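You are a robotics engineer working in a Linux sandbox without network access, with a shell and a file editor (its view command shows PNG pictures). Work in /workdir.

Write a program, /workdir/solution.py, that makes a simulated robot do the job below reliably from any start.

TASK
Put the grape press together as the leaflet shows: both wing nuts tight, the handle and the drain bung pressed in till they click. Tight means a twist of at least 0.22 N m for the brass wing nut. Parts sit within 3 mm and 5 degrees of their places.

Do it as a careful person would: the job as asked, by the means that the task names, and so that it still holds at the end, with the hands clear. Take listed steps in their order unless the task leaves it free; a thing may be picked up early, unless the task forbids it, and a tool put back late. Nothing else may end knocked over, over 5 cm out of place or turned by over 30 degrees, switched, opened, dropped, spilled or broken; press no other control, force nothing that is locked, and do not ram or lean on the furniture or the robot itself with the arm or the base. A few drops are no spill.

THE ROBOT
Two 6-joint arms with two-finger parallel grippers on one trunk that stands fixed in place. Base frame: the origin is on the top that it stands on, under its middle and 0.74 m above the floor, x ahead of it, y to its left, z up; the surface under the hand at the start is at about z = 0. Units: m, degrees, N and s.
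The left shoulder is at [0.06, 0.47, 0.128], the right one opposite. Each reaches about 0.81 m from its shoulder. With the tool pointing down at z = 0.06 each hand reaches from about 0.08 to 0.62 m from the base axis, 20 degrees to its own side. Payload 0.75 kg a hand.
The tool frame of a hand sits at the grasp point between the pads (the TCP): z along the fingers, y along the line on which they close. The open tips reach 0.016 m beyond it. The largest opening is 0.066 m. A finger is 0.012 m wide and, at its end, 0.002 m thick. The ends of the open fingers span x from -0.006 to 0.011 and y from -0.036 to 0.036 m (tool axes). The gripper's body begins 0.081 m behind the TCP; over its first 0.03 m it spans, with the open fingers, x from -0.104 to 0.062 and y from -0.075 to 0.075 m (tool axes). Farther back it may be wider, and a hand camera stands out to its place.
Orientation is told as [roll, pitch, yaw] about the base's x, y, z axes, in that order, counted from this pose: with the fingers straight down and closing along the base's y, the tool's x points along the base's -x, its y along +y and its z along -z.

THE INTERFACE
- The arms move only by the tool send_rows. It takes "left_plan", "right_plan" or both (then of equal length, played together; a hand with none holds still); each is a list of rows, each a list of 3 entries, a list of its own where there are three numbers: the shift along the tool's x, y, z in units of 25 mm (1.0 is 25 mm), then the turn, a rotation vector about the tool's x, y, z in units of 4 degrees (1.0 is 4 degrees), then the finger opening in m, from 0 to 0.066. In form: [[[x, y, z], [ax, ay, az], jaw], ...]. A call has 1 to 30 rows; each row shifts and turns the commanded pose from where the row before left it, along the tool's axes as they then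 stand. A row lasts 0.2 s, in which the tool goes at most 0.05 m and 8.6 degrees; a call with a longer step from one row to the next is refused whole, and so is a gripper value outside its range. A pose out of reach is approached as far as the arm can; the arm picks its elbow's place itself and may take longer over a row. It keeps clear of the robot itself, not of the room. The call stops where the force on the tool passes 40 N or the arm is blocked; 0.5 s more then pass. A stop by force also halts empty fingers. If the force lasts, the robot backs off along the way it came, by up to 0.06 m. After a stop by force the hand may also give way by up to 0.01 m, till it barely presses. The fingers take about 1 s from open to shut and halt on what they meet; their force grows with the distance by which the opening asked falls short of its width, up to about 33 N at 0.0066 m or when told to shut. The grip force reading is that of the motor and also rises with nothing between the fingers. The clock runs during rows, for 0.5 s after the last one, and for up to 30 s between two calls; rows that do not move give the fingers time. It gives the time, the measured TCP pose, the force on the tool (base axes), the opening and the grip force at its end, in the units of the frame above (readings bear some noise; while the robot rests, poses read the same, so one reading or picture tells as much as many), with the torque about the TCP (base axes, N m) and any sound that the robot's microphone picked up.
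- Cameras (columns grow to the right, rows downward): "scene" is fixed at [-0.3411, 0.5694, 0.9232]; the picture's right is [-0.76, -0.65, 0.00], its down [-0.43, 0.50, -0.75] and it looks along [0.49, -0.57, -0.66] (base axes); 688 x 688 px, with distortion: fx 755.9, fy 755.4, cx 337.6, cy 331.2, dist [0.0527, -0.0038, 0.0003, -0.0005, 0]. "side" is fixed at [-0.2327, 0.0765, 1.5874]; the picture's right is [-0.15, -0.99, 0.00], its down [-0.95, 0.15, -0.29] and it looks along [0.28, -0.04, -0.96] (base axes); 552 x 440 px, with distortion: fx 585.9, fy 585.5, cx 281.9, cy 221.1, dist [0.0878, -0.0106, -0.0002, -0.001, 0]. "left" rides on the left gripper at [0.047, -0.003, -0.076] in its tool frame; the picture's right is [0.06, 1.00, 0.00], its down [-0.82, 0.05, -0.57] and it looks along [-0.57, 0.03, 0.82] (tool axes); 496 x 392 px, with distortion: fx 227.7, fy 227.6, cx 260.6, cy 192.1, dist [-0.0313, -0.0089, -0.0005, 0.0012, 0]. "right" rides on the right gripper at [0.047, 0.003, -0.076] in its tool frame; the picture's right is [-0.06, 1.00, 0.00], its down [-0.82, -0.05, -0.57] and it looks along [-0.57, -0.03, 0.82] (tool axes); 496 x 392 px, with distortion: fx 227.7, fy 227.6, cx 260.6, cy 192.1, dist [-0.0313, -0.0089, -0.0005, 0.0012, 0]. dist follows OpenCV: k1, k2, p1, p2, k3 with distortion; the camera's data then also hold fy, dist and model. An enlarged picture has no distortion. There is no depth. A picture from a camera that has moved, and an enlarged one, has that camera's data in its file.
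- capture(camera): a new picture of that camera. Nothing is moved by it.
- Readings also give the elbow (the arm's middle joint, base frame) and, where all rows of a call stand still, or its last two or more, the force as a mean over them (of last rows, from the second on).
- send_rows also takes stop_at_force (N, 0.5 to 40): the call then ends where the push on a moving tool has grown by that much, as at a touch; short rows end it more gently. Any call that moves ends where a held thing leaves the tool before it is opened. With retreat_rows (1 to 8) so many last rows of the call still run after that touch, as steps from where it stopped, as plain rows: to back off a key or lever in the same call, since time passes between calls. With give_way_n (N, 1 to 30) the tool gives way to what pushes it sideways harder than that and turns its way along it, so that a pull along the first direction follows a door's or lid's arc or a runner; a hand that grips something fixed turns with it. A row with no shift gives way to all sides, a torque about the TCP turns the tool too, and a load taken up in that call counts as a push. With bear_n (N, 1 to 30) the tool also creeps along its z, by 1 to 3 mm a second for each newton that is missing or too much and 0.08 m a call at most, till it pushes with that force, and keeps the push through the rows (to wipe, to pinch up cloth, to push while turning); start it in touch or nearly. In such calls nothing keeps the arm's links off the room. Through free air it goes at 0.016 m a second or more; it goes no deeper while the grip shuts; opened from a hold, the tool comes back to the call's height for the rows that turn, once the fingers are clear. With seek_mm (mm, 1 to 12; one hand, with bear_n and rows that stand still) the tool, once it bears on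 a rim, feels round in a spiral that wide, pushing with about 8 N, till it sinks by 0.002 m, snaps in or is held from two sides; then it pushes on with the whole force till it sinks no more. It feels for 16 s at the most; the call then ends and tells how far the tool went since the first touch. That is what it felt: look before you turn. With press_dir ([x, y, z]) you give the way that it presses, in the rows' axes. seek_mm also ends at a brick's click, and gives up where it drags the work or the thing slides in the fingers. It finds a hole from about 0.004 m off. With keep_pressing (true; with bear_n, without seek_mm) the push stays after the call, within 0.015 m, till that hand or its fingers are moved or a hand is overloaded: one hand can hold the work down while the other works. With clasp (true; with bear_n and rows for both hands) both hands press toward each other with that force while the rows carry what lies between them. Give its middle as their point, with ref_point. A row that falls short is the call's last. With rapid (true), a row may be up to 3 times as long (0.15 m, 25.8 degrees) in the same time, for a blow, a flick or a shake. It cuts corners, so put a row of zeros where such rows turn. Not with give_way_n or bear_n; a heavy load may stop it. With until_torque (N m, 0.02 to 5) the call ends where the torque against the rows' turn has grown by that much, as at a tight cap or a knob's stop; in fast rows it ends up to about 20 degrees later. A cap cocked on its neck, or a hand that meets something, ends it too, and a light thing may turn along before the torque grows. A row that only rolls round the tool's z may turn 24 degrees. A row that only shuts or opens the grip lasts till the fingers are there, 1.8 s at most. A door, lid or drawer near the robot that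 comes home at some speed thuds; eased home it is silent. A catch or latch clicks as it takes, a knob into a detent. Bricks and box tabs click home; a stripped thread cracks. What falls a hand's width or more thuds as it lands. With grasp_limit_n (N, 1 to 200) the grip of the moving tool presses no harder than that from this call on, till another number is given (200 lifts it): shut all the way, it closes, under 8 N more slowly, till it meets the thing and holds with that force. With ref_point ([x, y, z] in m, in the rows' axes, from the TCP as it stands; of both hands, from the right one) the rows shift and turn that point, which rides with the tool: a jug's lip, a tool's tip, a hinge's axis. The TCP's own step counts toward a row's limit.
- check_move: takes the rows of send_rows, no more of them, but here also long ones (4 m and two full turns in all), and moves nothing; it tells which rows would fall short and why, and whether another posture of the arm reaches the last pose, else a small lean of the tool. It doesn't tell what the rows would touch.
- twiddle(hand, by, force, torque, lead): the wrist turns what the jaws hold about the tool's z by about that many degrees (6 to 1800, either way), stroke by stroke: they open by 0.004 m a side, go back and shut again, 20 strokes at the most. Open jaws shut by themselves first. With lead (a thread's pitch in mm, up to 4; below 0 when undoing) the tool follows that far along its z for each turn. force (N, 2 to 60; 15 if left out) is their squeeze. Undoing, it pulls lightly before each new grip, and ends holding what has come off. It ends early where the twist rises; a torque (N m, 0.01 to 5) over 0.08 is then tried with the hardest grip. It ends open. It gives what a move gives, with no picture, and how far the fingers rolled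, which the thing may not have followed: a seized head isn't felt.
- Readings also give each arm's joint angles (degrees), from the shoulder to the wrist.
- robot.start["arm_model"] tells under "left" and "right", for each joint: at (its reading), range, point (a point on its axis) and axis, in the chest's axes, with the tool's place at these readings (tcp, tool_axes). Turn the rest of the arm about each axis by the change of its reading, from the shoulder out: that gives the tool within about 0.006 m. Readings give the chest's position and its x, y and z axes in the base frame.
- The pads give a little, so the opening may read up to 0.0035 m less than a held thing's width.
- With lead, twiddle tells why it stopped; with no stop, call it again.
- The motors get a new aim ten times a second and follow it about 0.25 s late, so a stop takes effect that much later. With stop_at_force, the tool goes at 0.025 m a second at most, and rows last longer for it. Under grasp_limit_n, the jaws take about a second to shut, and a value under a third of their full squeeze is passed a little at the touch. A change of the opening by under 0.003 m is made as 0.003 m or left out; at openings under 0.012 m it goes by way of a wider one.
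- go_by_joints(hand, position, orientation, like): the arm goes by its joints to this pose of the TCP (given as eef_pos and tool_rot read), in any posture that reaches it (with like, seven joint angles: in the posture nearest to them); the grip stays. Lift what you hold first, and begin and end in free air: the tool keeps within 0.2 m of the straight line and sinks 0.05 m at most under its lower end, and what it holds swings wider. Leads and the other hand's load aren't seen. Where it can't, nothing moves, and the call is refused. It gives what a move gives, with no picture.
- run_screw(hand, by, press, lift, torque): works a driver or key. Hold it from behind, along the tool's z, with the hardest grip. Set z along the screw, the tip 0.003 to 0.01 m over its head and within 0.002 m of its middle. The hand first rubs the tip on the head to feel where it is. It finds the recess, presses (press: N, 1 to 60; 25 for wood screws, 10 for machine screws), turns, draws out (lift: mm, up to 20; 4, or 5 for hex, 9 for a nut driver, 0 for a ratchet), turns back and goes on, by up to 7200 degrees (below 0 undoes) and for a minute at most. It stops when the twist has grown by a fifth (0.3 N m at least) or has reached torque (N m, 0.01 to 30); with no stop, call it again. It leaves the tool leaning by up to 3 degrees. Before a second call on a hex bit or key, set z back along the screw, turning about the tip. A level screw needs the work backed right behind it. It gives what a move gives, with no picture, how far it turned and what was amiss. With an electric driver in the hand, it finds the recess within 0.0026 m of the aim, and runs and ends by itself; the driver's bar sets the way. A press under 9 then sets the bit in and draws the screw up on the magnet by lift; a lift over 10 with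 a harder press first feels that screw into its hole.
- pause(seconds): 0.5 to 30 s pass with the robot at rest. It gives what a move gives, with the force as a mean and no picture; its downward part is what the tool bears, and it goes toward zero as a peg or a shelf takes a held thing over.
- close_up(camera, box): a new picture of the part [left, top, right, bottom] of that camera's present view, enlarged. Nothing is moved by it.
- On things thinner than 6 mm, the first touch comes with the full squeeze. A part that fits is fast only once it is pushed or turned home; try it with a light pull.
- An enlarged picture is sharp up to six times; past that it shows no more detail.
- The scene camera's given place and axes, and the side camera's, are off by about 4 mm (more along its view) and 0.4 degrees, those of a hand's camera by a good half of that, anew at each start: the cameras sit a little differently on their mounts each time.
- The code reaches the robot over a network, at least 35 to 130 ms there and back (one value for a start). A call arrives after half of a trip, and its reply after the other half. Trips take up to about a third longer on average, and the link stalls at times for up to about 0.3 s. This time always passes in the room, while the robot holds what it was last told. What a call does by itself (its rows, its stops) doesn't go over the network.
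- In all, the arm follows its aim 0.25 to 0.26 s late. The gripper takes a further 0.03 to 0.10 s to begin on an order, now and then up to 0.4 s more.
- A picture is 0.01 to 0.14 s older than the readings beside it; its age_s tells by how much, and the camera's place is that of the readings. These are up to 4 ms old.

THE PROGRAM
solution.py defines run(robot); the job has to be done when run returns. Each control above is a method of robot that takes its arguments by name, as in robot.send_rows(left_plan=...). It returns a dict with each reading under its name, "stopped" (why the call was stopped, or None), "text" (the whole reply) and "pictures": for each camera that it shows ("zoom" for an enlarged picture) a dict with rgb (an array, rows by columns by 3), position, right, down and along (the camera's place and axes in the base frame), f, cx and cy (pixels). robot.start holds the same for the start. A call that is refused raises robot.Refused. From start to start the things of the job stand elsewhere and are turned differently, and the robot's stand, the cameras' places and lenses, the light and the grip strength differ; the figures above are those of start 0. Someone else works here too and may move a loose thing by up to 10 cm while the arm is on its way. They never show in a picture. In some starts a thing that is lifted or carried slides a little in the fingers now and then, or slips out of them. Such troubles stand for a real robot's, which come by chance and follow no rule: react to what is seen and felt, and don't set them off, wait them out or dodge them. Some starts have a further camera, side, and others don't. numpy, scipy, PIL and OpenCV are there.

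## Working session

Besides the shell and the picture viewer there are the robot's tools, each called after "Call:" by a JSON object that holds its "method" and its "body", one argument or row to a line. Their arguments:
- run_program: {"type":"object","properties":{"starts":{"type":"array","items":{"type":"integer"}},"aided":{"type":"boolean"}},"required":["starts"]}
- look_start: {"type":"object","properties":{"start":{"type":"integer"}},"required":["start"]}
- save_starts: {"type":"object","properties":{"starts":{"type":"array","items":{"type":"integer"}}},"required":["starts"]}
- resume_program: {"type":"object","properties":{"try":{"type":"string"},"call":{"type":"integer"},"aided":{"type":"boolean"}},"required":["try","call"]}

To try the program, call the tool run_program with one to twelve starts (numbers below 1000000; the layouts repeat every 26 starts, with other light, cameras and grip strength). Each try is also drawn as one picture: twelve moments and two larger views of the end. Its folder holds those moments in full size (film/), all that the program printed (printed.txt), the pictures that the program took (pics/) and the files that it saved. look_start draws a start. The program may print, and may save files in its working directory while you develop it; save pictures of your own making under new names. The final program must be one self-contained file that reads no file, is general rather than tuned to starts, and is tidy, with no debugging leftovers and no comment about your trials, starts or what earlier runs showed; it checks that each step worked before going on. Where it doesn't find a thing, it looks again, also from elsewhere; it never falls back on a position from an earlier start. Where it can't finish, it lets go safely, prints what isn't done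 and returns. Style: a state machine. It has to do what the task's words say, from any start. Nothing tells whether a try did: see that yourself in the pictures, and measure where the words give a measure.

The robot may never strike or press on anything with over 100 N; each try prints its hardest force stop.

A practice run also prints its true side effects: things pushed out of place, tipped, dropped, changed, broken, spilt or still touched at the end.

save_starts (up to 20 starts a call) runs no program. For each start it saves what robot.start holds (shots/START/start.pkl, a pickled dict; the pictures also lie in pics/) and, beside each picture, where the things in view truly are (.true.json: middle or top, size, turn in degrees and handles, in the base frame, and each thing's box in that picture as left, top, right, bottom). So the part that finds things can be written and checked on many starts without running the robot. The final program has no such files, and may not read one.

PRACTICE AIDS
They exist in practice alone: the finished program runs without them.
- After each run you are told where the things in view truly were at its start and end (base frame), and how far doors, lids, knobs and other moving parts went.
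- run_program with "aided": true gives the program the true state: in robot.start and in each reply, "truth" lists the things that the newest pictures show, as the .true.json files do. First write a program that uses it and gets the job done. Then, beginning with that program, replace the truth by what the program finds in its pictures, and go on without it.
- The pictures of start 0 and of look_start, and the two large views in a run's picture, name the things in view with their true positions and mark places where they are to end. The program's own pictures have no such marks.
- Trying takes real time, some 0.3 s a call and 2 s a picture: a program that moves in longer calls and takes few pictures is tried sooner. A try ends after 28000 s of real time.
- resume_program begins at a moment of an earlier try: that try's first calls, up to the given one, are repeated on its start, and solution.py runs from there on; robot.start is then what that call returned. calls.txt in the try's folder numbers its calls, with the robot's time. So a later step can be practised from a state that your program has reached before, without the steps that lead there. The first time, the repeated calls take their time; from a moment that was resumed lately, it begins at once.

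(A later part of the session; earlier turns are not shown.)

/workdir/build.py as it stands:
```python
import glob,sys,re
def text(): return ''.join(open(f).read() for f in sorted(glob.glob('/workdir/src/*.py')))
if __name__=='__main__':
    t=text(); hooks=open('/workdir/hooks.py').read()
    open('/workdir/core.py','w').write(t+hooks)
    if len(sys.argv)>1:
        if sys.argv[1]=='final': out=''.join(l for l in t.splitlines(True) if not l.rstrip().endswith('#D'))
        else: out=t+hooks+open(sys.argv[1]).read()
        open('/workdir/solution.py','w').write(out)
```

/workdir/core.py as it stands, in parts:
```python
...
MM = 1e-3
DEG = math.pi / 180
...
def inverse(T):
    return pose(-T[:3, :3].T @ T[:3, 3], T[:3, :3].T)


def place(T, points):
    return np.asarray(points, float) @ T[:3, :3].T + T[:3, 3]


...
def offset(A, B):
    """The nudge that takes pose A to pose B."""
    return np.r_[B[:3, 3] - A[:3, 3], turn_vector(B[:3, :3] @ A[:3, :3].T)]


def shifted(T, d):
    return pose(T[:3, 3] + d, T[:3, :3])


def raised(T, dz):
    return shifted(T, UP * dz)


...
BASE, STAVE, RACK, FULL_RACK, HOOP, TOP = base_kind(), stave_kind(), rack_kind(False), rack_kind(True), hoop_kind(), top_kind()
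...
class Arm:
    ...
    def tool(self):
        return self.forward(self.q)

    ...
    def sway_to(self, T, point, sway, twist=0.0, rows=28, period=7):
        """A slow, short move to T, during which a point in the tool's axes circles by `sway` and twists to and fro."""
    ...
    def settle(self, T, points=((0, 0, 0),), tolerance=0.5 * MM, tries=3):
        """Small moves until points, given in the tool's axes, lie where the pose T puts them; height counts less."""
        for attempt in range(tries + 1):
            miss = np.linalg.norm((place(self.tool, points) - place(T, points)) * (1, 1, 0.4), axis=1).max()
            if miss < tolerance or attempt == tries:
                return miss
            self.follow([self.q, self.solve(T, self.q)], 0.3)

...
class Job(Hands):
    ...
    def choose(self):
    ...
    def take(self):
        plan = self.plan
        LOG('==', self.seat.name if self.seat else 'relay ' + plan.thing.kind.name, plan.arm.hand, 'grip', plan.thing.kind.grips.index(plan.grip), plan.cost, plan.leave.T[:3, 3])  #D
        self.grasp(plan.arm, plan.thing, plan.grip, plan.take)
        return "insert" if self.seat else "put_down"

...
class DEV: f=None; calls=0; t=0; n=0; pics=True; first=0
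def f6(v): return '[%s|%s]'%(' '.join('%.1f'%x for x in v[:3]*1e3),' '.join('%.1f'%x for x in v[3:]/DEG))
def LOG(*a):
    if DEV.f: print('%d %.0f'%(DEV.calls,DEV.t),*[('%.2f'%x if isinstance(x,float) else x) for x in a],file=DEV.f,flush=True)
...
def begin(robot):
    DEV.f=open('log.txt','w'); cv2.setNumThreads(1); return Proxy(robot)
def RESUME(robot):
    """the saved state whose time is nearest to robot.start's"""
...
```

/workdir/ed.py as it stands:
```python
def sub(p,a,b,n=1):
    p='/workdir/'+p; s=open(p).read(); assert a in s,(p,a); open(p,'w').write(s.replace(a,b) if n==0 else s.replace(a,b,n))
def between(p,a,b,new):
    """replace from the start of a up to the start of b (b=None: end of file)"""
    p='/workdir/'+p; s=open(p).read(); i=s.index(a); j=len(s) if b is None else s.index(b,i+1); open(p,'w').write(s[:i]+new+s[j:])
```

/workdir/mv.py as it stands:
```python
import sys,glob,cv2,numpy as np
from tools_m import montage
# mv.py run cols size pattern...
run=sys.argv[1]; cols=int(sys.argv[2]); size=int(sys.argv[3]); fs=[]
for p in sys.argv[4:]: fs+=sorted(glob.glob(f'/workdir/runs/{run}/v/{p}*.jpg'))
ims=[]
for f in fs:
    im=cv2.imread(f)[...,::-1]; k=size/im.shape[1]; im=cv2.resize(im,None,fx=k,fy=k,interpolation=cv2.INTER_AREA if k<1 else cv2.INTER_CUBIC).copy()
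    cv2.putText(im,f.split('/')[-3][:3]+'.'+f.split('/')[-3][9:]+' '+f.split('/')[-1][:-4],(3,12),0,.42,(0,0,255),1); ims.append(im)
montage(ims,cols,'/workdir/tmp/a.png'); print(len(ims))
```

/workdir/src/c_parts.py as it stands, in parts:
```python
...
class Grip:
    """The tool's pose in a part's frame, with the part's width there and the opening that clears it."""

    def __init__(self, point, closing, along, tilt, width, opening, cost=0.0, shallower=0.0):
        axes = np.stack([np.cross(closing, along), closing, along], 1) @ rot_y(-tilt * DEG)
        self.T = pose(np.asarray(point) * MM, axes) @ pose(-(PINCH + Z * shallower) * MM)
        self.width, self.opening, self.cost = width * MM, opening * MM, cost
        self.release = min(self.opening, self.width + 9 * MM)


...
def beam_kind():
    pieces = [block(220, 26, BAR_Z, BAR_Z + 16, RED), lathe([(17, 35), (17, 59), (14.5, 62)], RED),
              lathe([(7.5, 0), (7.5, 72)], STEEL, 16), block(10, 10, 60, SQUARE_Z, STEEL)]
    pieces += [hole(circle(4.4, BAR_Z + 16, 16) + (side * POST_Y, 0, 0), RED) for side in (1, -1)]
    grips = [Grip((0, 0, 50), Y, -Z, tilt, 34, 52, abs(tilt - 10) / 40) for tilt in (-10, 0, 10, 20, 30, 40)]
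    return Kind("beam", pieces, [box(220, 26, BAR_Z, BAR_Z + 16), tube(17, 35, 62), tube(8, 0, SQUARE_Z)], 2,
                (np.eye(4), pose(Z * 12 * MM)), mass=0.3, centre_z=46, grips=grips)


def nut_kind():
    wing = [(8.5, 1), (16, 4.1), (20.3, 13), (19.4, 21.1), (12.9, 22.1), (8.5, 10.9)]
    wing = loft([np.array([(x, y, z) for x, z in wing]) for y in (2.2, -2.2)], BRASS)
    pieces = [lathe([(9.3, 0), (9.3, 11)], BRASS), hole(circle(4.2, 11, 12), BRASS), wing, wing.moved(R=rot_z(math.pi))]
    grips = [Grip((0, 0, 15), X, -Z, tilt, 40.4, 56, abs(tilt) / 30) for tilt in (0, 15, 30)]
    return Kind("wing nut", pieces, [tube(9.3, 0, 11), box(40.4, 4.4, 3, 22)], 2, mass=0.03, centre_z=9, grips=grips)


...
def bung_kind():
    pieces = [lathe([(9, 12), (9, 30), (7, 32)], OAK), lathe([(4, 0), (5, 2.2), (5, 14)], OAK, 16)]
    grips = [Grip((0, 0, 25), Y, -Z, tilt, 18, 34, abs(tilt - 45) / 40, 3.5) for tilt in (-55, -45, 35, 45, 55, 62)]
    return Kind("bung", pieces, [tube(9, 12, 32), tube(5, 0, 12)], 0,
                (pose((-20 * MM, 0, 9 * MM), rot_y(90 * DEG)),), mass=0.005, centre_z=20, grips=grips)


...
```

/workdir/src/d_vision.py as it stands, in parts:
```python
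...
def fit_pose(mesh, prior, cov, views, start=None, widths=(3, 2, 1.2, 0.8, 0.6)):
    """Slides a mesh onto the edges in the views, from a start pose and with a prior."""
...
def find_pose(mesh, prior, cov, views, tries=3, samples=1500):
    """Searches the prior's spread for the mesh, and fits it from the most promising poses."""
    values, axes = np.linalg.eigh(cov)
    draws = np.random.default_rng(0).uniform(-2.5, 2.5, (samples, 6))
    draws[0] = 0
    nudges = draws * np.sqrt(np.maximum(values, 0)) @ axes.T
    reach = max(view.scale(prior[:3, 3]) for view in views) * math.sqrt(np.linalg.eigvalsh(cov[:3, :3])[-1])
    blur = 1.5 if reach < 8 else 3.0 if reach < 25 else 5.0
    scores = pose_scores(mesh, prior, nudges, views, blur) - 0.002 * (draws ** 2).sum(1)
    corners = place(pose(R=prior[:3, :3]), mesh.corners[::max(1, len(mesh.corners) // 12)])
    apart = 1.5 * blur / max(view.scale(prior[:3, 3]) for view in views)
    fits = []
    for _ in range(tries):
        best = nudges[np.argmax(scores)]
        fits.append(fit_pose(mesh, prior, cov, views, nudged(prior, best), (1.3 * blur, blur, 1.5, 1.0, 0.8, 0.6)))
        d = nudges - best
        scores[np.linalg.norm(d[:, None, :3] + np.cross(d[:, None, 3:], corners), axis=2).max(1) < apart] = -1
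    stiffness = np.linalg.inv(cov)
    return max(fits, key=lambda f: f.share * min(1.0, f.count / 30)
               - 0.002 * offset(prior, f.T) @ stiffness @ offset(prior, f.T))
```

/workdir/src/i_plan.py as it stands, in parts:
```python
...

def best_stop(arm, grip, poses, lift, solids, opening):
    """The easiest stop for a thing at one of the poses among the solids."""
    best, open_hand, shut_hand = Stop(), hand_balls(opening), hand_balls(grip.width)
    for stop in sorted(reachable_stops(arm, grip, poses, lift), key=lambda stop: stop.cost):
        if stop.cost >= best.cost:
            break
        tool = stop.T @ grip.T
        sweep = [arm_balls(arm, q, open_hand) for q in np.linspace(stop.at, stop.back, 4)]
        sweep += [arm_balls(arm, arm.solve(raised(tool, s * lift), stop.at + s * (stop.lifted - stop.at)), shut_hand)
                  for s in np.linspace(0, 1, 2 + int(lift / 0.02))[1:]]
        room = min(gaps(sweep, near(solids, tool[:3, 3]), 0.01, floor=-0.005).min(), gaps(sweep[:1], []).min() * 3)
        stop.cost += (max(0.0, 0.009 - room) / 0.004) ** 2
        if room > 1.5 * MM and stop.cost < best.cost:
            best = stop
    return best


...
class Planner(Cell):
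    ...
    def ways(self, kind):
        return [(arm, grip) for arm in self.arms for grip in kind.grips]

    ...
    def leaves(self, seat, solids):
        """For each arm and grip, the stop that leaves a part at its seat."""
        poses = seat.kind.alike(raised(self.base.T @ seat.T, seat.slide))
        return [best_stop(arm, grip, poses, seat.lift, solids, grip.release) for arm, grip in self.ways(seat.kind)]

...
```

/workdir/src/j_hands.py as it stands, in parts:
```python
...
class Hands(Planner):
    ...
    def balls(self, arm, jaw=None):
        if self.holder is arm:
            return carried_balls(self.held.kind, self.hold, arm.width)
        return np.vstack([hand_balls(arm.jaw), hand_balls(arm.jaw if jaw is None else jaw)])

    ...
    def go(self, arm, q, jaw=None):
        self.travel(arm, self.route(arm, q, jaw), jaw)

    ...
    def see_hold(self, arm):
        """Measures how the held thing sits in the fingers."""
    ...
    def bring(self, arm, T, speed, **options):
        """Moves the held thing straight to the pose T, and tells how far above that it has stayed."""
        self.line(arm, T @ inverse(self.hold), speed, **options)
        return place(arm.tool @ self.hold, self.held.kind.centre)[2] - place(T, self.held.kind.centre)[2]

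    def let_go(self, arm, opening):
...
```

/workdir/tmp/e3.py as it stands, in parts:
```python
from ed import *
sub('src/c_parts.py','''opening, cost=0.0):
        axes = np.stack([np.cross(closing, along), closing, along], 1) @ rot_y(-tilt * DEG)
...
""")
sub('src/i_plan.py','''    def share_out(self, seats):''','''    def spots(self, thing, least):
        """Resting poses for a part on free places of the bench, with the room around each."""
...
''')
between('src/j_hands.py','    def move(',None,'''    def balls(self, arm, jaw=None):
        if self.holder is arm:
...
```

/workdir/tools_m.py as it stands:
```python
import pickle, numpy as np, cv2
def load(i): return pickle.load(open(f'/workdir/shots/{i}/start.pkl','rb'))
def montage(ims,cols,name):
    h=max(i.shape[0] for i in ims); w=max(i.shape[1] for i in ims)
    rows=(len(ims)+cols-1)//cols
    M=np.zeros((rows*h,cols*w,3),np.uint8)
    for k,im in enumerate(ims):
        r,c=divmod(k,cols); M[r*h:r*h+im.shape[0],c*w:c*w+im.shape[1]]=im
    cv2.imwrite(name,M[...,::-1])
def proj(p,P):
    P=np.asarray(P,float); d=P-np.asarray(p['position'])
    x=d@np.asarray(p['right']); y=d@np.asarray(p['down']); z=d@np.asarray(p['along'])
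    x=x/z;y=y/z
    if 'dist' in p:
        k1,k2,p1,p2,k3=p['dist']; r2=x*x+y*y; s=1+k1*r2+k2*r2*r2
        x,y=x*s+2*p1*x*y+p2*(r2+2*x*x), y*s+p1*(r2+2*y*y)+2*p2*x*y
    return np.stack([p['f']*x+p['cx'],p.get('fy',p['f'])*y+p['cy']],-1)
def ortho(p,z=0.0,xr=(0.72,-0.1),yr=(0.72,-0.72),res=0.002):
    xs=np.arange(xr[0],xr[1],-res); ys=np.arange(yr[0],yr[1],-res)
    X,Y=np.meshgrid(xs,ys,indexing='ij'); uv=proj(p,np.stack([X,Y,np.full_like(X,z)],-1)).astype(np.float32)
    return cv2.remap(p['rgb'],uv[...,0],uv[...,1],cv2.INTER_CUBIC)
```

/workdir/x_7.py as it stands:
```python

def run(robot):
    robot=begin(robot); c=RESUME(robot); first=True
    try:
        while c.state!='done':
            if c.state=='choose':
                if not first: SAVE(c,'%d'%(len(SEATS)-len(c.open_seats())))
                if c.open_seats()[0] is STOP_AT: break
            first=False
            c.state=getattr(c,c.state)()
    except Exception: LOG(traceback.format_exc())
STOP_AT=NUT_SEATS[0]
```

```bash
cd /workdir && grep -v '^  ' runs/021_start2/log.txt | cut -c1-130 | head -42; ./py mv.py 021_start2 3 496 '032' '033' 
```

```text
0 0 resume (0.11000000000002302, '/workdir/runs/016_start2/s/0318_12.pkl')
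318 0 share [('l', 0, np.float64(3.7))]
318 0 == eared hoop left grip 2 3.74 [ 0.29 -0.1   0.12]
321 590 refit eared hoop [1.3 -0.7 0.8|-0.2 -0.0 -0.1] 0.62 700
323 594 at [1.1 -0.7 0.2|0.0 -0.2 0.1] q [-50.04  16.28 116.06  42.98  35.12 -84.1 ]
326 598 shut [-0.1 0.2 0.5|-0.1 0.0 0.2] 42.00 33.00
329 604 hold eared hoop [0.4 -0.5 -1.5|0.6 0.2 0.4] 0.65 435 sd [0.2 0.1 0.2|0.1 0.1 0.1] w 42.00
331 606 base [1.0 0.0 0.3|-0.0 -0.0 -0.0] 0.39 88 sd [0.5 0.3 0.7|0.1 0.2 0.2]
334 610 over [-0.3 0.3 68.8|0.2 0.1 0.0]
335 612 gate 66 [-0.0 -1.0 56.2|0.2 -0.1 -0.0] [ 1.5 -0.5 -5.5]
337 614 above 37 [0.7 -1.2 38.6|0.1 -0.1 0.2]
338 616 gate 37 [0.7 -0.9 36.6|-0.8 -0.3 0.4] [ 0.8  2.5 -3. ]
342 620 hold eared hoop [-0.0 0.0 0.1|-0.0 -0.0 -0.0] 0.65 447 sd [0.2 0.1 0.2|0.1 0.1 0.1] w 42.00
344 621 base [0.4 -0.1 0.4|-0.1 0.1 -0.1] 0.39 89 sd [0.5 0.3 0.7|0.1 0.2 0.2]
347 626 over [0.0 0.1 69.8|-0.1 -0.0 0.1]
348 628 gate 66 [-0.1 -0.6 61.1|-0.3 -0.0 0.1] [  3.8 -17.1   3.8]
350 630 above 37 [0.9 -0.9 43.8|-0.3 -0.2 0.2]
351 632 gate 37 [1.0 -0.5 34.8|-0.8 -0.2 0.5] [-2.1  8.7 -7.6]
352 634 more [1.1 0.4 31.8|-0.5 -0.2 0.3]
354 636 above 5 [1.5 0.4 17.3|-0.5 -0.6 -0.0]
355 638 gate 5 [1.6 0.3 17.4|-0.8 -1.3 -0.1] [-1.4 -6.2 12.2]
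359 642 hold eared hoop [-1.7 -0.6 -2.9|2.8 2.2 -1.3] 0.67 413 sd [0.2 0.1 0.3|0.2 0.1 0.1] w 42.30
361 644 base [-0.0 -0.2 -0.0|-0.0 -0.0 0.0] 0.33 79 sd [0.5 0.4 0.6|0.1 0.1 0.2]
364 649 over [1.4 -0.6 68.0|-0.0 0.0 -0.1]
365 650 gate 66 [1.5 0.3 60.2|-0.0 0.0 0.1] [ -2.8  11.4 -11.7]
367 652 above 37 [0.4 0.5 39.6|-0.0 -0.1 0.0]
368 654 gate 37 [1.8 -0.8 36.1|-0.5 -0.3 -0.0] [-0.6  1.1 -2.4]
372 658 hold eared hoop [-0.3 -0.0 -0.5|0.3 0.7 -0.2] 0.67 410 sd [0.2 0.1 0.3|0.2 0.1 0.1] w 42.30
374 660 base [0.4 0.1 0.4|-0.1 0.1 -0.1] 0.36 69 sd [0.6 0.4 0.6|0.1 0.2 0.2]
375 662 over [-1.1 1.2 69.4|-0.1 -0.1 -0.1]
376 664 gate 66 [-1.1 1.5 59.6|0.1 0.0 -0.0] [-1.3  4.2 -7.2]
378 666 above 37 [0.0 1.2 39.4|0.2 0.1 0.1]
379 668 gate 37 [-1.7 1.0 37.4|-0.5 -0.2 -0.0] [-3.9 17.2 -9.4]
383 672 hold eared hoop [0.0 0.0 0.1|-0.1 -0.0 0.0] 0.67 405 sd [0.2 0.1 0.3|0.2 0.1 0.1] w 42.30
385 674 base [0.0 0.0 -0.3|-0.1 -0.0 0.0] 0.33 78 sd [0.5 0.3 0.6|0.1 0.1 0.2]
388 678 over [1.3 -2.0 72.3|-0.4 -0.1 0.2]
389 680 gate 66 [0.3 -0.8 66.1|-0.7 -0.2 0.0] [ 0.7 -1.5 -1.7]
393 684 hold eared hoop [-0.1 0.0 0.2|-0.1 -0.1 -0.0] 0.68 417 sd [0.2 0.1 0.3|0.2 0.1 0.1] w 42.30
395 686 base [0.6 -0.2 0.2|-0.0 0.0 -0.0] 0.41 67 sd [0.6 0.4 0.7|0.1 0.2 0.2]
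398 691 over [1.2 2.1 68.2|0.1 -0.1 0.1]
399 692 gate 66 [1.1 1.3 57.8|0.2 -0.0 -0.1] [ 1.7 -6.3 -3.2]
401 694 above 37 [0.7 0.1 39.5|0.1 0.0 0.0]
5
```

View /workdir/tmp/a.png

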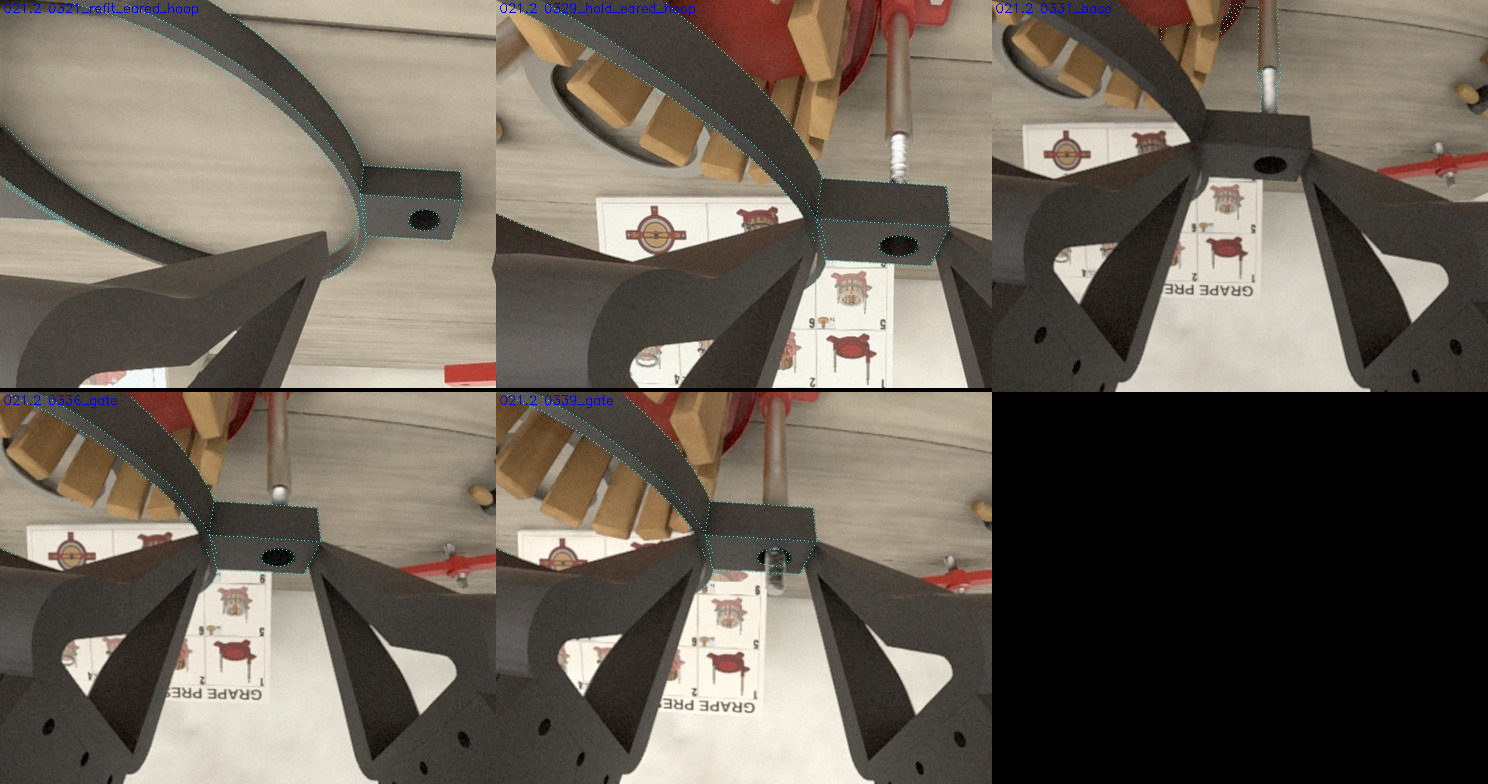

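```bash
cd /workdir && python3 - <<'EOF'
from ed import *
sub('src/j_hands.py',"""        return place(arm.tool @ self.hold, self.held.kind.centre)[2] - place(T, self.held.kind.centre)[2]
""","""        return self.height_over(arm, T)

    def height_over(self, arm, T):
        \"\"\"How far the held thing's highest point is above where the pose T puts it.\"\"\"
        points = self.held.kind.balls[:, :3]
        return (place(arm.tool @ self.hold, points) - place(T, points))[:, 2].max()
""")
EOF
cat > x_9.py <<'EOF'

def run(robot):
    robot=begin(robot); c=RESUME(robot); DEV.pics=False
    try:
        c.choose(); c.take()
        arm,stop,seat=c.plan.arm,c.plan.leave,c.seat
        c.go(arm,stop.lifted); c.see_hold(arm); goal=stop.T
        pts=place(c.hold,HOOP.balls[:,:3])
        def err(): 
            T=arm.tool@c.hold; d=(place(T,[[.094,0,0],[-.094,0,0]])-place(raised(goal,seat.gates[1]),[[.094,0,0],[-.094,0,0]]))*1e3
            return ' '.join('(%.1f %.1f %.1f)'%tuple(v) for v in d)
        arm.settle(raised(goal,seat.gates[0]+.003)@inverse(c.hold),pts,.6*MM)
        c.bring(arm,raised(goal,seat.gates[0]-.008),.12,learn=False); LOG('in',err())
        g=seat.gates[1]
        for rep,(sway,twist,depth) in enumerate([(2.5,1.2,4),(4,2,4),(1.5,.7,3),(4,1.2,6)]*3):
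            c.bring(arm,raised(goal,g+.005),.2,learn=False); c.see_hold(arm)
            arm.settle(raised(goal,g+.004)@inverse(c.hold),place(c.hold,HOOP.balls[:,:3]),.6*MM,1); LOG('##',sway,twist,depth,err())
            c.bring(arm,raised(goal,g-depth*MM),.12,learn=False); LOG('touch',err())
            for k in range(3):
                arm.sway_to(raised(goal,g-depth*MM)@inverse(c.hold),place(c.hold,[.094,0,0]),sway*MM,twist*DEG); LOG('sway',err())
                if c.height_over(arm,raised(goal,g))<-2*MM: break
            c.bring(arm,raised(goal,g-8*MM),.12,learn=False); LOG('probe',err())
    except Exception: LOG(traceback.format_exc())
EOF
python3 build.py x_9.py
```

```text
(no output)
```

Call:
{"method": "resume_program", "body": {
  "try": "016_start2",
  "call": 318
}}

```text
start 2: the program ran to its end; ended at 843 s after 113 calls; force stops 0; side effects: gp low is still touched; picture: runs/022_start2/film.png
truly, at the start (base frame, m): oak stave middle [0.171, 0.124, 0.066], turned -59.0 degrees; oak stave middle [0.216, 0.151, 0.066], turned -59.0 degrees; oak stave middle [0.194, 0.084, 0.066], turned -59.0 degrees; oak stave middle [0.239, 0.111, 0.066], turned -59.0 degrees; oak stave middle [0.218, 0.045, 0.066], turned -59.0 degrees; oak stave middle [0.263, 0.072, 0.066], turned -59.0 degrees; oak stave middle [0.221, -0.333, 0.066], turned -90.0 degrees; oak stave middle [0.273, -0.334, 0.066], turned -90.0 degrees; oak stave middle [0.221, -0.379, 0.066], turned -90.0 degrees; oak stave middle [0.273, -0.38, 0.066], turned -90.0 degrees; oak stave middle [0.221, -0.425, 0.066], turned -90.0 degrees; oak stave middle [0.273, -0.426, 0.066], turned -90.0 degrees; black eared hoop middle [0.397, 0.106, 0.008], turned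 -90.0 degrees; tinned top hoop middle [0.402, -0.251, 0.01], turned 6.0 degrees; press follower middle [0.396, -0.452, 0.042], turned 98.0 degrees; red press beam middle [0.529, 0.338, 0.044], turned -65.0 degrees
truly, at the end (base frame, m): oak stave middle [0.31, -0.044, 0.07], turned -105.0 degrees; oak stave middle [0.254, -0.141, 0.07], turned -135.0 degrees; oak stave middle [0.28, -0.044, 0.07], turned -75.0 degrees; oak stave middle [0.28, -0.156, 0.07], turned -104.0 degrees; oak stave middle [0.254, -0.059, 0.07], turned -45.0 degrees; oak stave middle [0.239, -0.085, 0.07], turned -15.0 degrees; oak stave middle [0.31, -0.156, 0.07], turned -75.0 degrees; oak stave middle [0.351, -0.115, 0.07], turned -15.0 degrees; oak stave middle [0.336, -0.059, 0.07], turned -135.0 degrees; oak stave middle [0.239, -0.115, 0.07], turned 15.0 degrees; oak stave middle [0.336, -0.141, 0.07], turned -45.0 degrees; oak stave middle [0.351, -0.085, 0.07], turned 15.0 degrees; black eared hoop middle [0.295, -0.099, 0.156], turned -90.0 degrees; tinned top hoop middle [0.402, -0.251, 0.01], turned 6.0 degrees; press follower middle [0.396, -0.452, 0.042], turned 98.0 degrees; red press beam middle [0.529, 0.338, 0.044], turned -65.0 degrees
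```

```bash
cd /workdir && cut -d' ' -f3- runs/022_start2/log.txt | cut -c1-90
```

```text
resume (0.11000000000002164, '/workdir/runs/016_start2/s/0318_12.pkl')
share [('l', 0, np.float64(3.7))]
== eared hoop left grip 2 3.74 [ 0.29 -0.1   0.12]
refit eared hoop [1.3 -0.5 0.9|-0.2 -0.1 -0.1] 0.63 700
at [-0.1 0.0 -0.8|0.1 0.1 0.0] q [-49.97  16.19 116.28  42.58  35.01 -83.69]
shut [-0.0 0.1 -0.6|0.1 0.1 0.0] 42.00 32.60
hold eared hoop [0.2 -0.5 -1.3|0.7 0.3 0.3] 0.66 437 sd [0.2 0.1 0.2|0.1 0.1 0.1] w 42.00
in (-0.9 0.5 20.3) (-1.1 0.5 19.7)
hold eared hoop [-0.2 0.0 0.2|-0.1 -0.1 -0.1] 0.59 427 sd [0.2 0.1 0.2|0.2 0.2 0.1] w 42.0
## 2.50 1.20 4 (-0.4 -0.9 2.5) (-0.6 -0.9 2.3)
touch (-0.0 0.6 -2.8) (0.2 0.6 -2.5)
sway (0.0 0.8 -1.1) (0.3 0.8 -0.6)
sway (0.1 1.1 -2.0) (0.4 1.1 -1.9)
sway (-1.4 0.7 0.4) (-0.9 0.7 2.0)
probe (-0.2 0.8 -9.0) (-1.0 0.8 -9.0)
hold eared hoop [-0.3 -0.1 -0.7|0.5 0.9 0.0] 0.61 415 sd [0.2 0.1 0.3|0.2 0.1 0.1] w 42.00
## 4 2 4 (0.2 -0.1 3.5) (0.7 -0.1 3.3)
touch (-0.2 1.1 0.7) (0.2 1.1 2.9)
sway (-0.4 0.7 -6.7) (-0.0 0.8 -7.3)
probe (-0.3 0.7 -9.6) (-0.1 0.7 -10.1)
hold eared hoop [0.1 0.0 -0.7|0.3 -0.7 0.4] 0.60 413 sd [0.2 0.1 0.3|0.2 0.2 0.1] w 42.00
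## 1.50 0.70 3 (-0.3 0.3 5.2) (-0.0 0.3 5.1)
touch (-0.9 -0.4 -1.1) (0.1 -0.3 0.2)
sway (-0.7 1.1 -0.6) (0.7 1.1 -0.2)
sway (-0.3 1.0 -0.6) (0.7 1.0 -0.1)
sway (-0.0 0.9 -1.8) (0.5 0.9 -1.0)
probe (0.7 -0.4 -6.1) (1.4 -0.3 -4.0)
hold eared hoop [-1.0 -0.2 -2.2|0.9 2.3 -0.7] 0.64 391 sd [0.2 0.1 0.3|0.2 0.1 0.1] w 42.0
## 4 1.20 6 (-0.1 -0.3 4.7) (-0.3 -0.3 5.3)
touch (0.0 1.0 -7.6) (-0.3 1.0 -8.4)
sway (-0.6 0.4 -7.2) (-0.9 0.4 -7.6)
probe (-0.2 -0.7 -6.8) (-0.8 -0.7 -6.6)
hold eared hoop [1.0 0.1 1.8|-0.7 -2.1 0.9] 0.62 396 sd [0.2 0.1 0.3|0.2 0.2 0.1] w 42.00
## 2.50 1.20 4 (0.3 -0.1 9.4) (0.2 -0.0 11.2)
touch (0.4 0.2 -2.9) (1.5 0.2 -2.4)
sway (0.2 0.9 -2.4) (1.7 0.9 -1.7)
sway (-0.1 0.6 -3.5) (1.2 0.7 -2.5)
probe (0.3 0.5 -7.5) (1.0 0.5 -6.5)
hold eared hoop [-1.5 -0.2 -1.7|1.0 1.9 -0.8] 0.62 405 sd [0.2 0.1 0.3|0.2 0.1 0.1] w 42.3
## 4 2 4 (-0.3 -0.3 3.3) (-0.6 -0.3 3.4)
touch (0.0 0.3 -3.7) (-0.4 0.3 -4.3)
sway (-0.9 0.2 -6.0) (-1.1 0.2 -6.3)
probe (-0.7 0.1 -9.6) (-1.2 0.1 -9.9)
hold eared hoop [1.3 0.3 3.4|-1.5 -3.6 1.2] 0.62 431 sd [0.2 0.1 0.3|0.2 0.2 0.1] w 42.00
## 1.50 0.70 3 (-0.8 0.7 0.9) (-1.0 0.7 -0.2)
touch (-0.6 0.7 -1.5) (-1.5 0.7 -1.1)
sway (-1.1 0.6 -1.0) (-1.6 0.6 -0.9)
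sway (-1.5 0.4 -1.4) (-1.6 0.4 -1.4)
sway (-1.8 0.4 -1.1) (-1.7 0.4 -0.9)
probe (-1.1 -0.2 -1.7) (-2.1 -0.2 -0.8)
hold eared hoop [0.3 0.1 0.3|-0.3 -1.0 0.3] 0.59 407 sd [0.2 0.1 0.3|0.2 0.2 0.1] w 42.00
## 4 1.20 6 (-0.5 -1.2 1.6) (-1.3 -1.2 1.8)
touch (0.0 0.8 -4.4) (-1.4 0.8 -4.5)
sway (-0.0 0.4 -6.9) (-1.3 0.4 -8.2)
probe (-0.0 0.5 -8.1) (-1.3 0.5 -9.4)
hold eared hoop [0.7 0.2 1.3|-0.8 -0.0 0.5] 0.58 438 sd [0.2 0.1 0.3|0.2 0.2 0.1] w 42.30
## 2.50 1.20 4 (-0.4 1.2 3.8) (0.5 1.2 3.2)
touch (0.5 0.1 -4.7) (1.4 0.2 -4.2)
sway (0.4 1.2 -3.8) (0.2 1.2 -4.7)
probe (0.3 1.0 -10.8) (-0.0 1.0 -12.4)
hold eared hoop [-0.9 -0.4 -3.8|2.1 3.1 -0.7] 0.60 398 sd [0.2 0.1 0.3|0.2 0.1 0.1] w 42.0
## 4 2 4 (0.2 -0.3 5.1) (0.9 -0.2 4.6)
touch (-0.4 0.2 -0.1) (0.9 0.3 2.5)
sway (-0.2 0.6 -4.2) (-1.1 0.6 -5.1)
probe (-0.1 0.5 -9.2) (-0.9 0.5 -10.6)
hold eared hoop [-0.0 -0.1 0.4|-0.1 -0.1 0.1] 0.60 407 sd [0.2 0.1 0.3|0.2 0.1 0.1] w 42.0
## 1.50 0.70 3 (0.9 0.2 3.6) (1.4 0.2 3.5)
touch (-0.3 -0.7 -0.5) (1.1 -0.6 1.4)
sway (-0.2 1.0 -0.8) (0.6 1.0 -0.6)
sway (0.4 0.6 -2.8) (0.8 0.6 -2.4)
probe (0.8 0.9 -5.7) (1.2 0.9 -5.3)
hold eared hoop [2.2 -0.2 2.9|1.2 2.3 -0.8] 0.61 392 sd [0.2 0.1 0.3|0.2 0.2 0.1] w 42.00
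## 4 1.20 6 (-0.4 -0.1 4.4) (-0.7 -0.1 4.4)
touch (-0.2 -0.9 -0.8) (0.3 -0.9 0.9)
sway (0.7 0.9 -2.9) (0.0 0.9 -2.3)
probe (0.4 1.0 -9.3) (-0.7 1.0 -10.8)
```

```bash
cd /workdir
python3 - <<'EOF'
from ed import *
between('src/k_job.py',"        for gate in seat.gates:","    def release","""        for gate in seat.gates:
            if gate is not seat.gates[0]:
                self.bring(arm, raised(goal, gate + 3 * MM), 0.25, learn=False)
                LOG('above %.0f' % (gate * 1e3), err())  #D
            if not self.pass_gate(arm, seat, shifted(raised(goal, gate), aside)):
                return False
        if seat.slide:
            return True
        left = self.bring(arm, raised(goal, -3 * MM), 0.2, learn=False) - 3 * MM
        LOG('down', err())  #D
        return left < 4 * MM

    def pass_gate(self, arm, seat, gate):
        \"\"\"Works the held part down past the pose `gate`, swaying it where it catches.\"\"\"
        err = lambda: f6(offset(gate, arm.tool @ self.hold))  #D
        self.bring(arm, raised(gate, -5 * MM), 0.12, learn=False)
        LOG('gate', err())  #D
        for burst in range(4):
            if seat.kind is not STAVE:
                self.see_hold(arm)
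            height = self.height_over(arm, gate)
            if -3 * MM < height < -1.5 * MM:
                height = self.bring(arm, raised(gate, -8 * MM), 0.12, learn=False) - 8 * MM + 2 * MM
                LOG('more', err())  #D
            if height < -3 * MM or seat.kind is STAVE or burst == 3:
                return height < -3 * MM
            arm.sway_to(raised(gate, -5 * MM) @ inverse(self.hold), self.hold[:3, 3], 4 * MM, 2 * DEG * bool(seat.kind.turns))
            LOG('sway', err())  #D

""")
EOF
python3 build.py x_7.py
```

```text
(no output)
```

Call:
{"method": "resume_program", "body": {
  "try": "016_start2",
  "call": 318
}}

```text
start 2: the program ran to its end; ended at 794 s after 121 calls; force stops 1, the hardest at 40 N; side effects: gp beam is still touched; gp beam does not stay where it was left; picture: runs/023_start2/film.png
truly, at the start (base frame, m): oak stave middle [0.171, 0.124, 0.066], turned -59.0 degrees; oak stave middle [0.216, 0.151, 0.066], turned -59.0 degrees; oak stave middle [0.194, 0.084, 0.066], turned -59.0 degrees; oak stave middle [0.239, 0.111, 0.066], turned -59.0 degrees; oak stave middle [0.218, 0.045, 0.066], turned -59.0 degrees; oak stave middle [0.263, 0.072, 0.066], turned -59.0 degrees; oak stave middle [0.221, -0.333, 0.066], turned -90.0 degrees; oak stave middle [0.273, -0.334, 0.066], turned -90.0 degrees; oak stave middle [0.221, -0.379, 0.066], turned -90.0 degrees; oak stave middle [0.273, -0.38, 0.066], turned -90.0 degrees; oak stave middle [0.221, -0.425, 0.066], turned -90.0 degrees; oak stave middle [0.273, -0.426, 0.066], turned -90.0 degrees; black eared hoop middle [0.397, 0.106, 0.008], turned -90.0 degrees; tinned top hoop middle [0.402, -0.251, 0.01], turned 6.0 degrees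; press follower middle [0.396, -0.452, 0.042], turned 98.0 degrees; red press beam middle [0.529, 0.338, 0.044], turned -65.0 degrees
truly, at the end (base frame, m): oak stave middle [0.31, -0.044, 0.07], turned -105.0 degrees; oak stave middle [0.254, -0.141, 0.07], turned -135.0 degrees; oak stave middle [0.28, -0.044, 0.07], turned -75.0 degrees; oak stave middle [0.28, -0.156, 0.07], turned -104.0 degrees; oak stave middle [0.254, -0.059, 0.07], turned -45.0 degrees; oak stave middle [0.239, -0.085, 0.07], turned -15.0 degrees; oak stave middle [0.31, -0.156, 0.07], turned -75.0 degrees; oak stave middle [0.351, -0.115, 0.07], turned -15.0 degrees; oak stave middle [0.336, -0.059, 0.07], turned -135.0 degrees; oak stave middle [0.239, -0.115, 0.07], turned 15.0 degrees; oak stave middle [0.336, -0.141, 0.07], turned -45.0 degrees; oak stave middle [0.351, -0.085, 0.07], turned 15.0 degrees; black eared hoop middle [0.295, -0.1, 0.07], turned -90.0 degrees; tinned top hoop middle [0.295, -0.099, 0.121], turned -8.0 degrees; press follower middle [0.295, -0.1, 0.072], turned 98.0 degrees; red press beam middle [0.292, -0.096, 0.209], turned -92.0 degrees
```

```bash
cd /workdir && cat > lg <<'EOF'
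#!/bin/bash
grep -v '^  ' /workdir/runs/$1/log.txt | sed -e 's/ sd \[[^]]*\]//' | cut -c1-${2:-110}
EOF
chmod +x lg; ./lg 023_start2
```

```text
0 0 resume (0.11000000000002164, '/workdir/runs/016_start2/s/0318_12.pkl')
318 0 share [('l', 0, np.float64(3.7))]
318 0 == eared hoop left grip 2 3.74 [ 0.29 -0.1   0.12]
321 590 refit eared hoop [1.4 -0.5 0.8|-0.2 -0.1 -0.1] 0.63 700
323 594 at [-0.3 -0.5 -1.2|0.0 0.3 -0.1] q [-49.93  16.3  116.12  42.07  35.02 -83.16]
326 598 shut [-0.5 0.2 -1.0|0.2 0.1 -0.3] 42.00 32.90
329 604 hold eared hoop [-0.8 -0.5 -2.1|1.0 -0.1 0.4] 0.66 433 w 42.00
331 606 base [0.5 -0.2 0.3|-0.0 0.0 -0.1] 0.38 92
334 610 over [-0.4 0.2 68.3|0.2 0.0 0.0]
335 612 gate [0.3 -0.9 -6.0|-0.1 0.1 0.1]
336 612 hold eared hoop [-0.1 -0.0 -0.1|0.1 -0.0 -0.1] 0.63 437 w 42.00
337 614 above 37 [0.6 -0.9 41.4|-0.2 0.0 0.1]
338 616 gate [0.5 -1.8 0.4|-1.0 -0.2 0.5]
339 616 hold eared hoop [0.0 0.1 0.7|-0.4 0.1 0.0] 0.61 438 w 42.00
341 624 sway [0.3 -1.9 2.3|-0.8 -0.3 0.1]
342 624 hold eared hoop [1.0 0.1 -0.1|0.0 -0.4 0.7] 0.58 416 w 42.00
344 632 sway [-0.9 -1.2 1.2|-0.6 -0.1 -0.2]
345 632 hold eared hoop [0.3 0.1 0.9|-0.6 -0.1 0.3] 0.59 433 w 42.00
347 639 sway [-0.5 -0.0 -0.3|-0.3 -0.1 -0.1]
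348 639 hold eared hoop [0.1 -0.0 -1.2|0.6 -0.3 0.2] 0.60 417 w 42.00
351 643 hold eared hoop [-0.0 0.1 1.1|-0.6 -0.1 0.0] 0.65 442 w 42.00
353 645 base [0.0 -0.1 -0.4|-0.0 -0.0 0.0] 0.36 109
356 649 over [-0.4 -0.1 69.9|-0.1 0.1 0.0]
357 651 gate [-0.4 -0.7 -5.3|-0.2 0.1 0.1]
358 651 hold eared hoop [-0.0 0.0 0.1|-0.0 0.0 -0.1] 0.63 443 w 42.00
359 653 above 37 [-0.6 0.1 42.0|-0.2 -0.0 -0.0]
360 655 gate [-0.1 -0.2 -5.6|0.1 0.0 -0.0]
361 655 hold eared hoop [-0.1 0.0 0.0|0.0 -0.0 -0.0] 0.60 434 w 42.00
362 657 above 5 [0.1 -0.6 6.9|0.0 -0.2 -0.0]
363 659 gate [0.3 0.5 -5.4|0.1 -0.1 0.0]
364 659 hold eared hoop [-0.3 -0.0 -0.2|0.1 -0.2 -0.1] 0.60 414 w 42.00
368 664 refit eared hoop [1.2 0.7 -0.5|0.2 -0.3 0.7] 0.52 326
368 664 seated [1.2 0.7 -0.5|0.2 -0.3 0.7]
368 664 share [('r', 0, np.float64(1.6))]
368 664 == top hoop right grip 0 1.60 [ 0.29 -0.1   0.12]
371 674 refit top hoop [-0.7 -2.1 -0.2|0.1 -0.0 -1.5] 0.55 635
373 677 at [0.2 0.1 -0.4|-0.0 0.1 -0.1] q [ 28.15  27.51  90.2    0.09  62.3  117.62]
374 679 shut [0.2 0.2 -0.3|-0.0 0.1 -0.2] 13.30 33.20
377 686 hold top hoop [-5.1 -0.9 -4.9|3.8 -4.1 -1.3] 0.42 521 w 13.30
379 688 base [1.1 -0.3 1.1|0.0 0.0 0.0] 0.47 133
382 692 over [0.6 0.1 11.3|0.1 0.0 -0.2]
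383 694 gate [-0.8 0.9 -5.0|0.1 -0.0 0.0]
384 694 hold top hoop [1.0 1.1 3.7|-2.5 4.2 -0.1] 0.55 496 w 13.30
385 697 more [-1.2 -0.3 -9.3|-0.1 0.1 0.1]
389 702 refit top hoop [0.0 0.1 0.3|-0.2 -0.1 -0.2] 0.57 629
389 702 seated [0.0 0.1 0.3|-0.2 -0.1 -0.2]
389 702 share [('r', 0, 0.2)]
389 702 == follower right grip 2 0.17 [ 0.29 -0.1   0.03]
391 707 refit follower [-0.2 -3.4 -0.2|-0.3 -0.4 -0.4] 0.56 526
393 711 at [-1.1 -0.6 -1.8|0.1 0.5 -0.1] q [  3.53  -3.42 123.99  -0.88  49.57   3.82]
395 714 shut [0.4 -0.4 0.7|0.2 -0.2 -0.1] 28.70 33.00
398 720 hold follower [0.0 0.8 0.0|-0.3 0.6 0.1] 0.52 482 w 28.70
400 722 base [0.2 -0.2 -0.6|0.1 0.1 0.0] 0.40 250
403 727 over [0.3 0.0 103.4|0.0 -0.1 0.0]
404 729 gate [0.2 -0.3 -4.9|0.0 -0.0 -0.1]
405 729 hold follower [-0.0 -0.0 -0.2|0.1 -0.1 0.2] 0.53 478 w 28.70
406 733 down [1.4 1.1 0.3|0.2 -0.3 -0.3]
410 737 refit follower [1.0 0.6 -0.2|0.0 -0.4 0.5] 0.61 464
410 737 seated [1.0 0.6 -0.2|0.0 -0.4 0.5]
410 737 share [('l', 0, 0.9)]
410 737 == beam left grip 5 0.91 [ 0.29 -0.1   0.12]
413 745 refit beam [1.0 -4.9 1.0|-0.4 -0.2 0.2] 0.72 584
415 749 at [3.3 -1.1 2.1|-0.2 -0.6 0.1] q [ -2.1   21.63 103.2  -52.56  46.43  96.79]
418 753 shut [0.8 -0.6 1.0|-0.0 0.1 0.1] 33.30 33.50
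421 760 hold beam [1.5 1.8 -2.8|-0.6 1.7 0.9] 0.48 171 w 33.30
423 762 base [0.0 0.0 0.0|0.0 0.0 0.0] 0.00 0
426 766 over [-1.0 -0.5 32.2|-0.1 0.0 0.0]
427 768 gate [0.2 -1.5 0.7|-0.7 -0.0 0.5]
428 768 hold beam [2.9 -0.5 -2.7|0.1 3.4 -0.3] 0.50 167 w 33.30
430 776 sway [-5.7 -1.3 -1.3|-0.5 0.1 -0.2]
431 776 hold beam [0.5 -1.5 -1.7|0.5 0.8 -0.6] 0.49 149 w 33.30
433 783 sway [-6.7 -0.8 -1.5|-0.1 1.0 0.2]
434 783 hold beam [-1.6 -1.5 1.1|1.1 -4.2 -0.7] 0.59 170 w 33.30
436 791 sway [-2.0 -2.7 -3.9|-0.4 0.3 0.1]
437 791 hold beam [-0.5 0.9 2.9|-0.5 -3.4 0.6] 0.49 181 w 32.20
439 794 !! send_rows stopped in row 5 (left hand): the force on the tool passed its limit at 40 N (the reading
439 794 Traceback (most recent call last):
<run_path>.Stopped: stopped in row 5 (left hand): the force on the tool passed its limit at 40 N (the readings
```

```bash
cd /workdir && ./py mv.py 023_start2 4 440 0368 0377 0384 0389 0398 0410 0413 0421 0423 0428 0431 0437; grep -o 'stopped in row 5.*' runs/023_start2/log.txt | head -1
```

```text
12
stopped in row 5 (left hand): the force on the tool passed its limit at 40 N (the readings are from after the stop); the commanded pose is now the measured one [] 
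```

View /workdir/tmp/a.png

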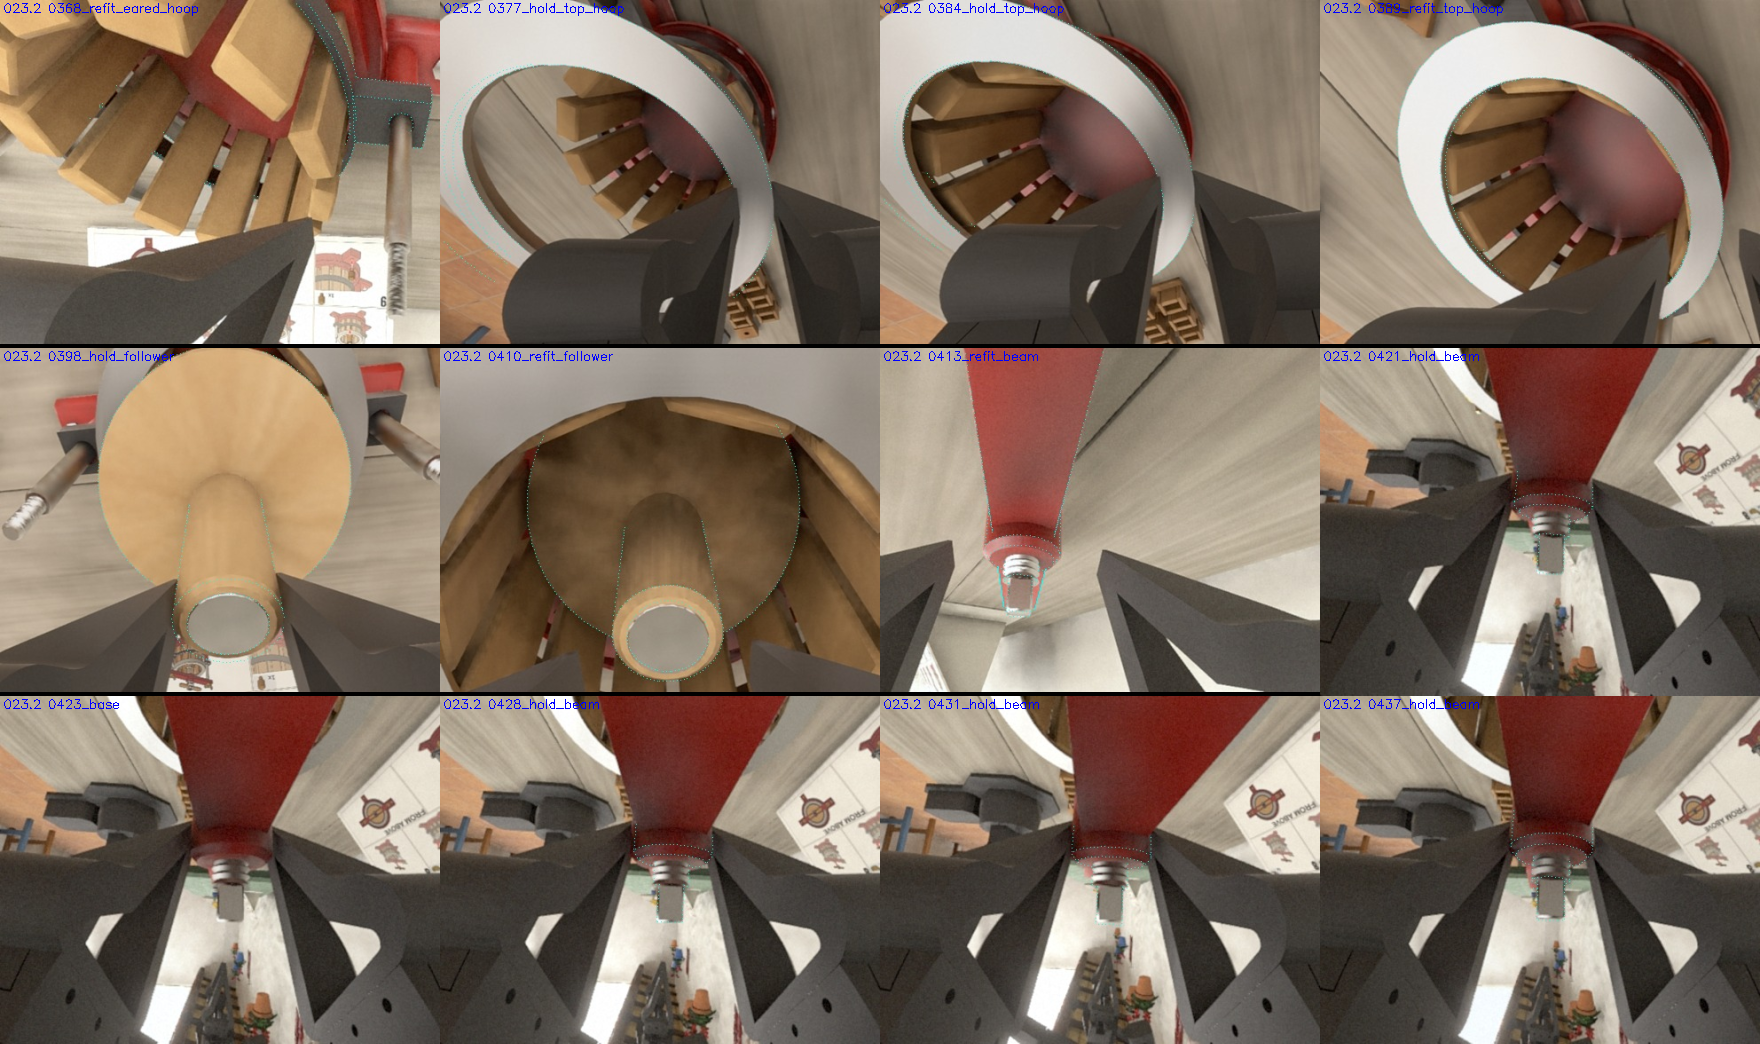

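```bash
cd /workdir
cat runs/023_start2/states.txt; python3 - <<'EOF'
from ed import *
sub('src/c_parts.py',"""    \"\"\"The tool's pose in a part's frame, with the part's width there and the opening that clears it.\"\"\"

    def __init__(self, point, closing, along, tilt, width, opening, cost=0.0, shallower=0.0):""","""    \"\"\"The tool's pose in a part's frame, with the part's width there and the opening that clears it.

    `cost` rates the grip for carrying, and `fitting` is what it costs more to fit the part with it.
    \"\"\"

    def __init__(self, point, closing, along, tilt, width, opening, cost=0.0, fitting=0.0, shallower=0.0):""")
sub('src/c_parts.py',"self.width, self.opening, self.cost = width * MM, opening * MM, cost","self.width, self.opening, self.cost, self.fitting = width * MM, opening * MM, cost, fitting")
sub('src/c_parts.py',"abs(tilt - 45) / 40, 3.5)","abs(tilt - 45) / 40, 0, 3.5)")
sub('src/c_parts.py',"34, 52, abs(tilt - 10) / 40) for tilt","34, 52, abs(tilt - 10) / 40, max(0, tilt - 12) ** 2 / 25) for tilt")
sub('src/c_parts.py',"40.4, 56, abs(tilt) / 30) for tilt in (0, 15, 30)]","40.4, 56, abs(tilt) / 30, tilt) for tilt in (0, 15, 30, 42)]")
sub('src/i_plan.py',"""        return [best_stop(arm, grip, poses, seat.lift, solids, grip.release) for arm, grip in self.ways(seat.kind)]""","""        return [best_stop(arm, grip, poses, seat.lift, solids, grip.release, grip.fitting) for arm, grip in self.ways(seat.kind)]""")
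sub('src/i_plan.py',"def best_stop(arm, grip, poses, lift, solids, opening):","def best_stop(arm, grip, poses, lift, solids, opening, surcharge=0.0):")
sub('src/i_plan.py',"""            best = stop
    return best""","""            best = stop
    best.cost += surcharge
    return best""")
sub('src/d_vision.py',"    fits = []\n    for _ in range(tries):","    fits = [fit_pose(mesh, prior, cov, views)] if tries > 1 else []\n    for _ in range(tries):")
EOF
python3 build.py x_7.py
```

```text
0368_13.pkl 663.50 -0.1678
0389_14.pkl 701.70 0.1971
0410_15.pkl 737.20 0.2121
```

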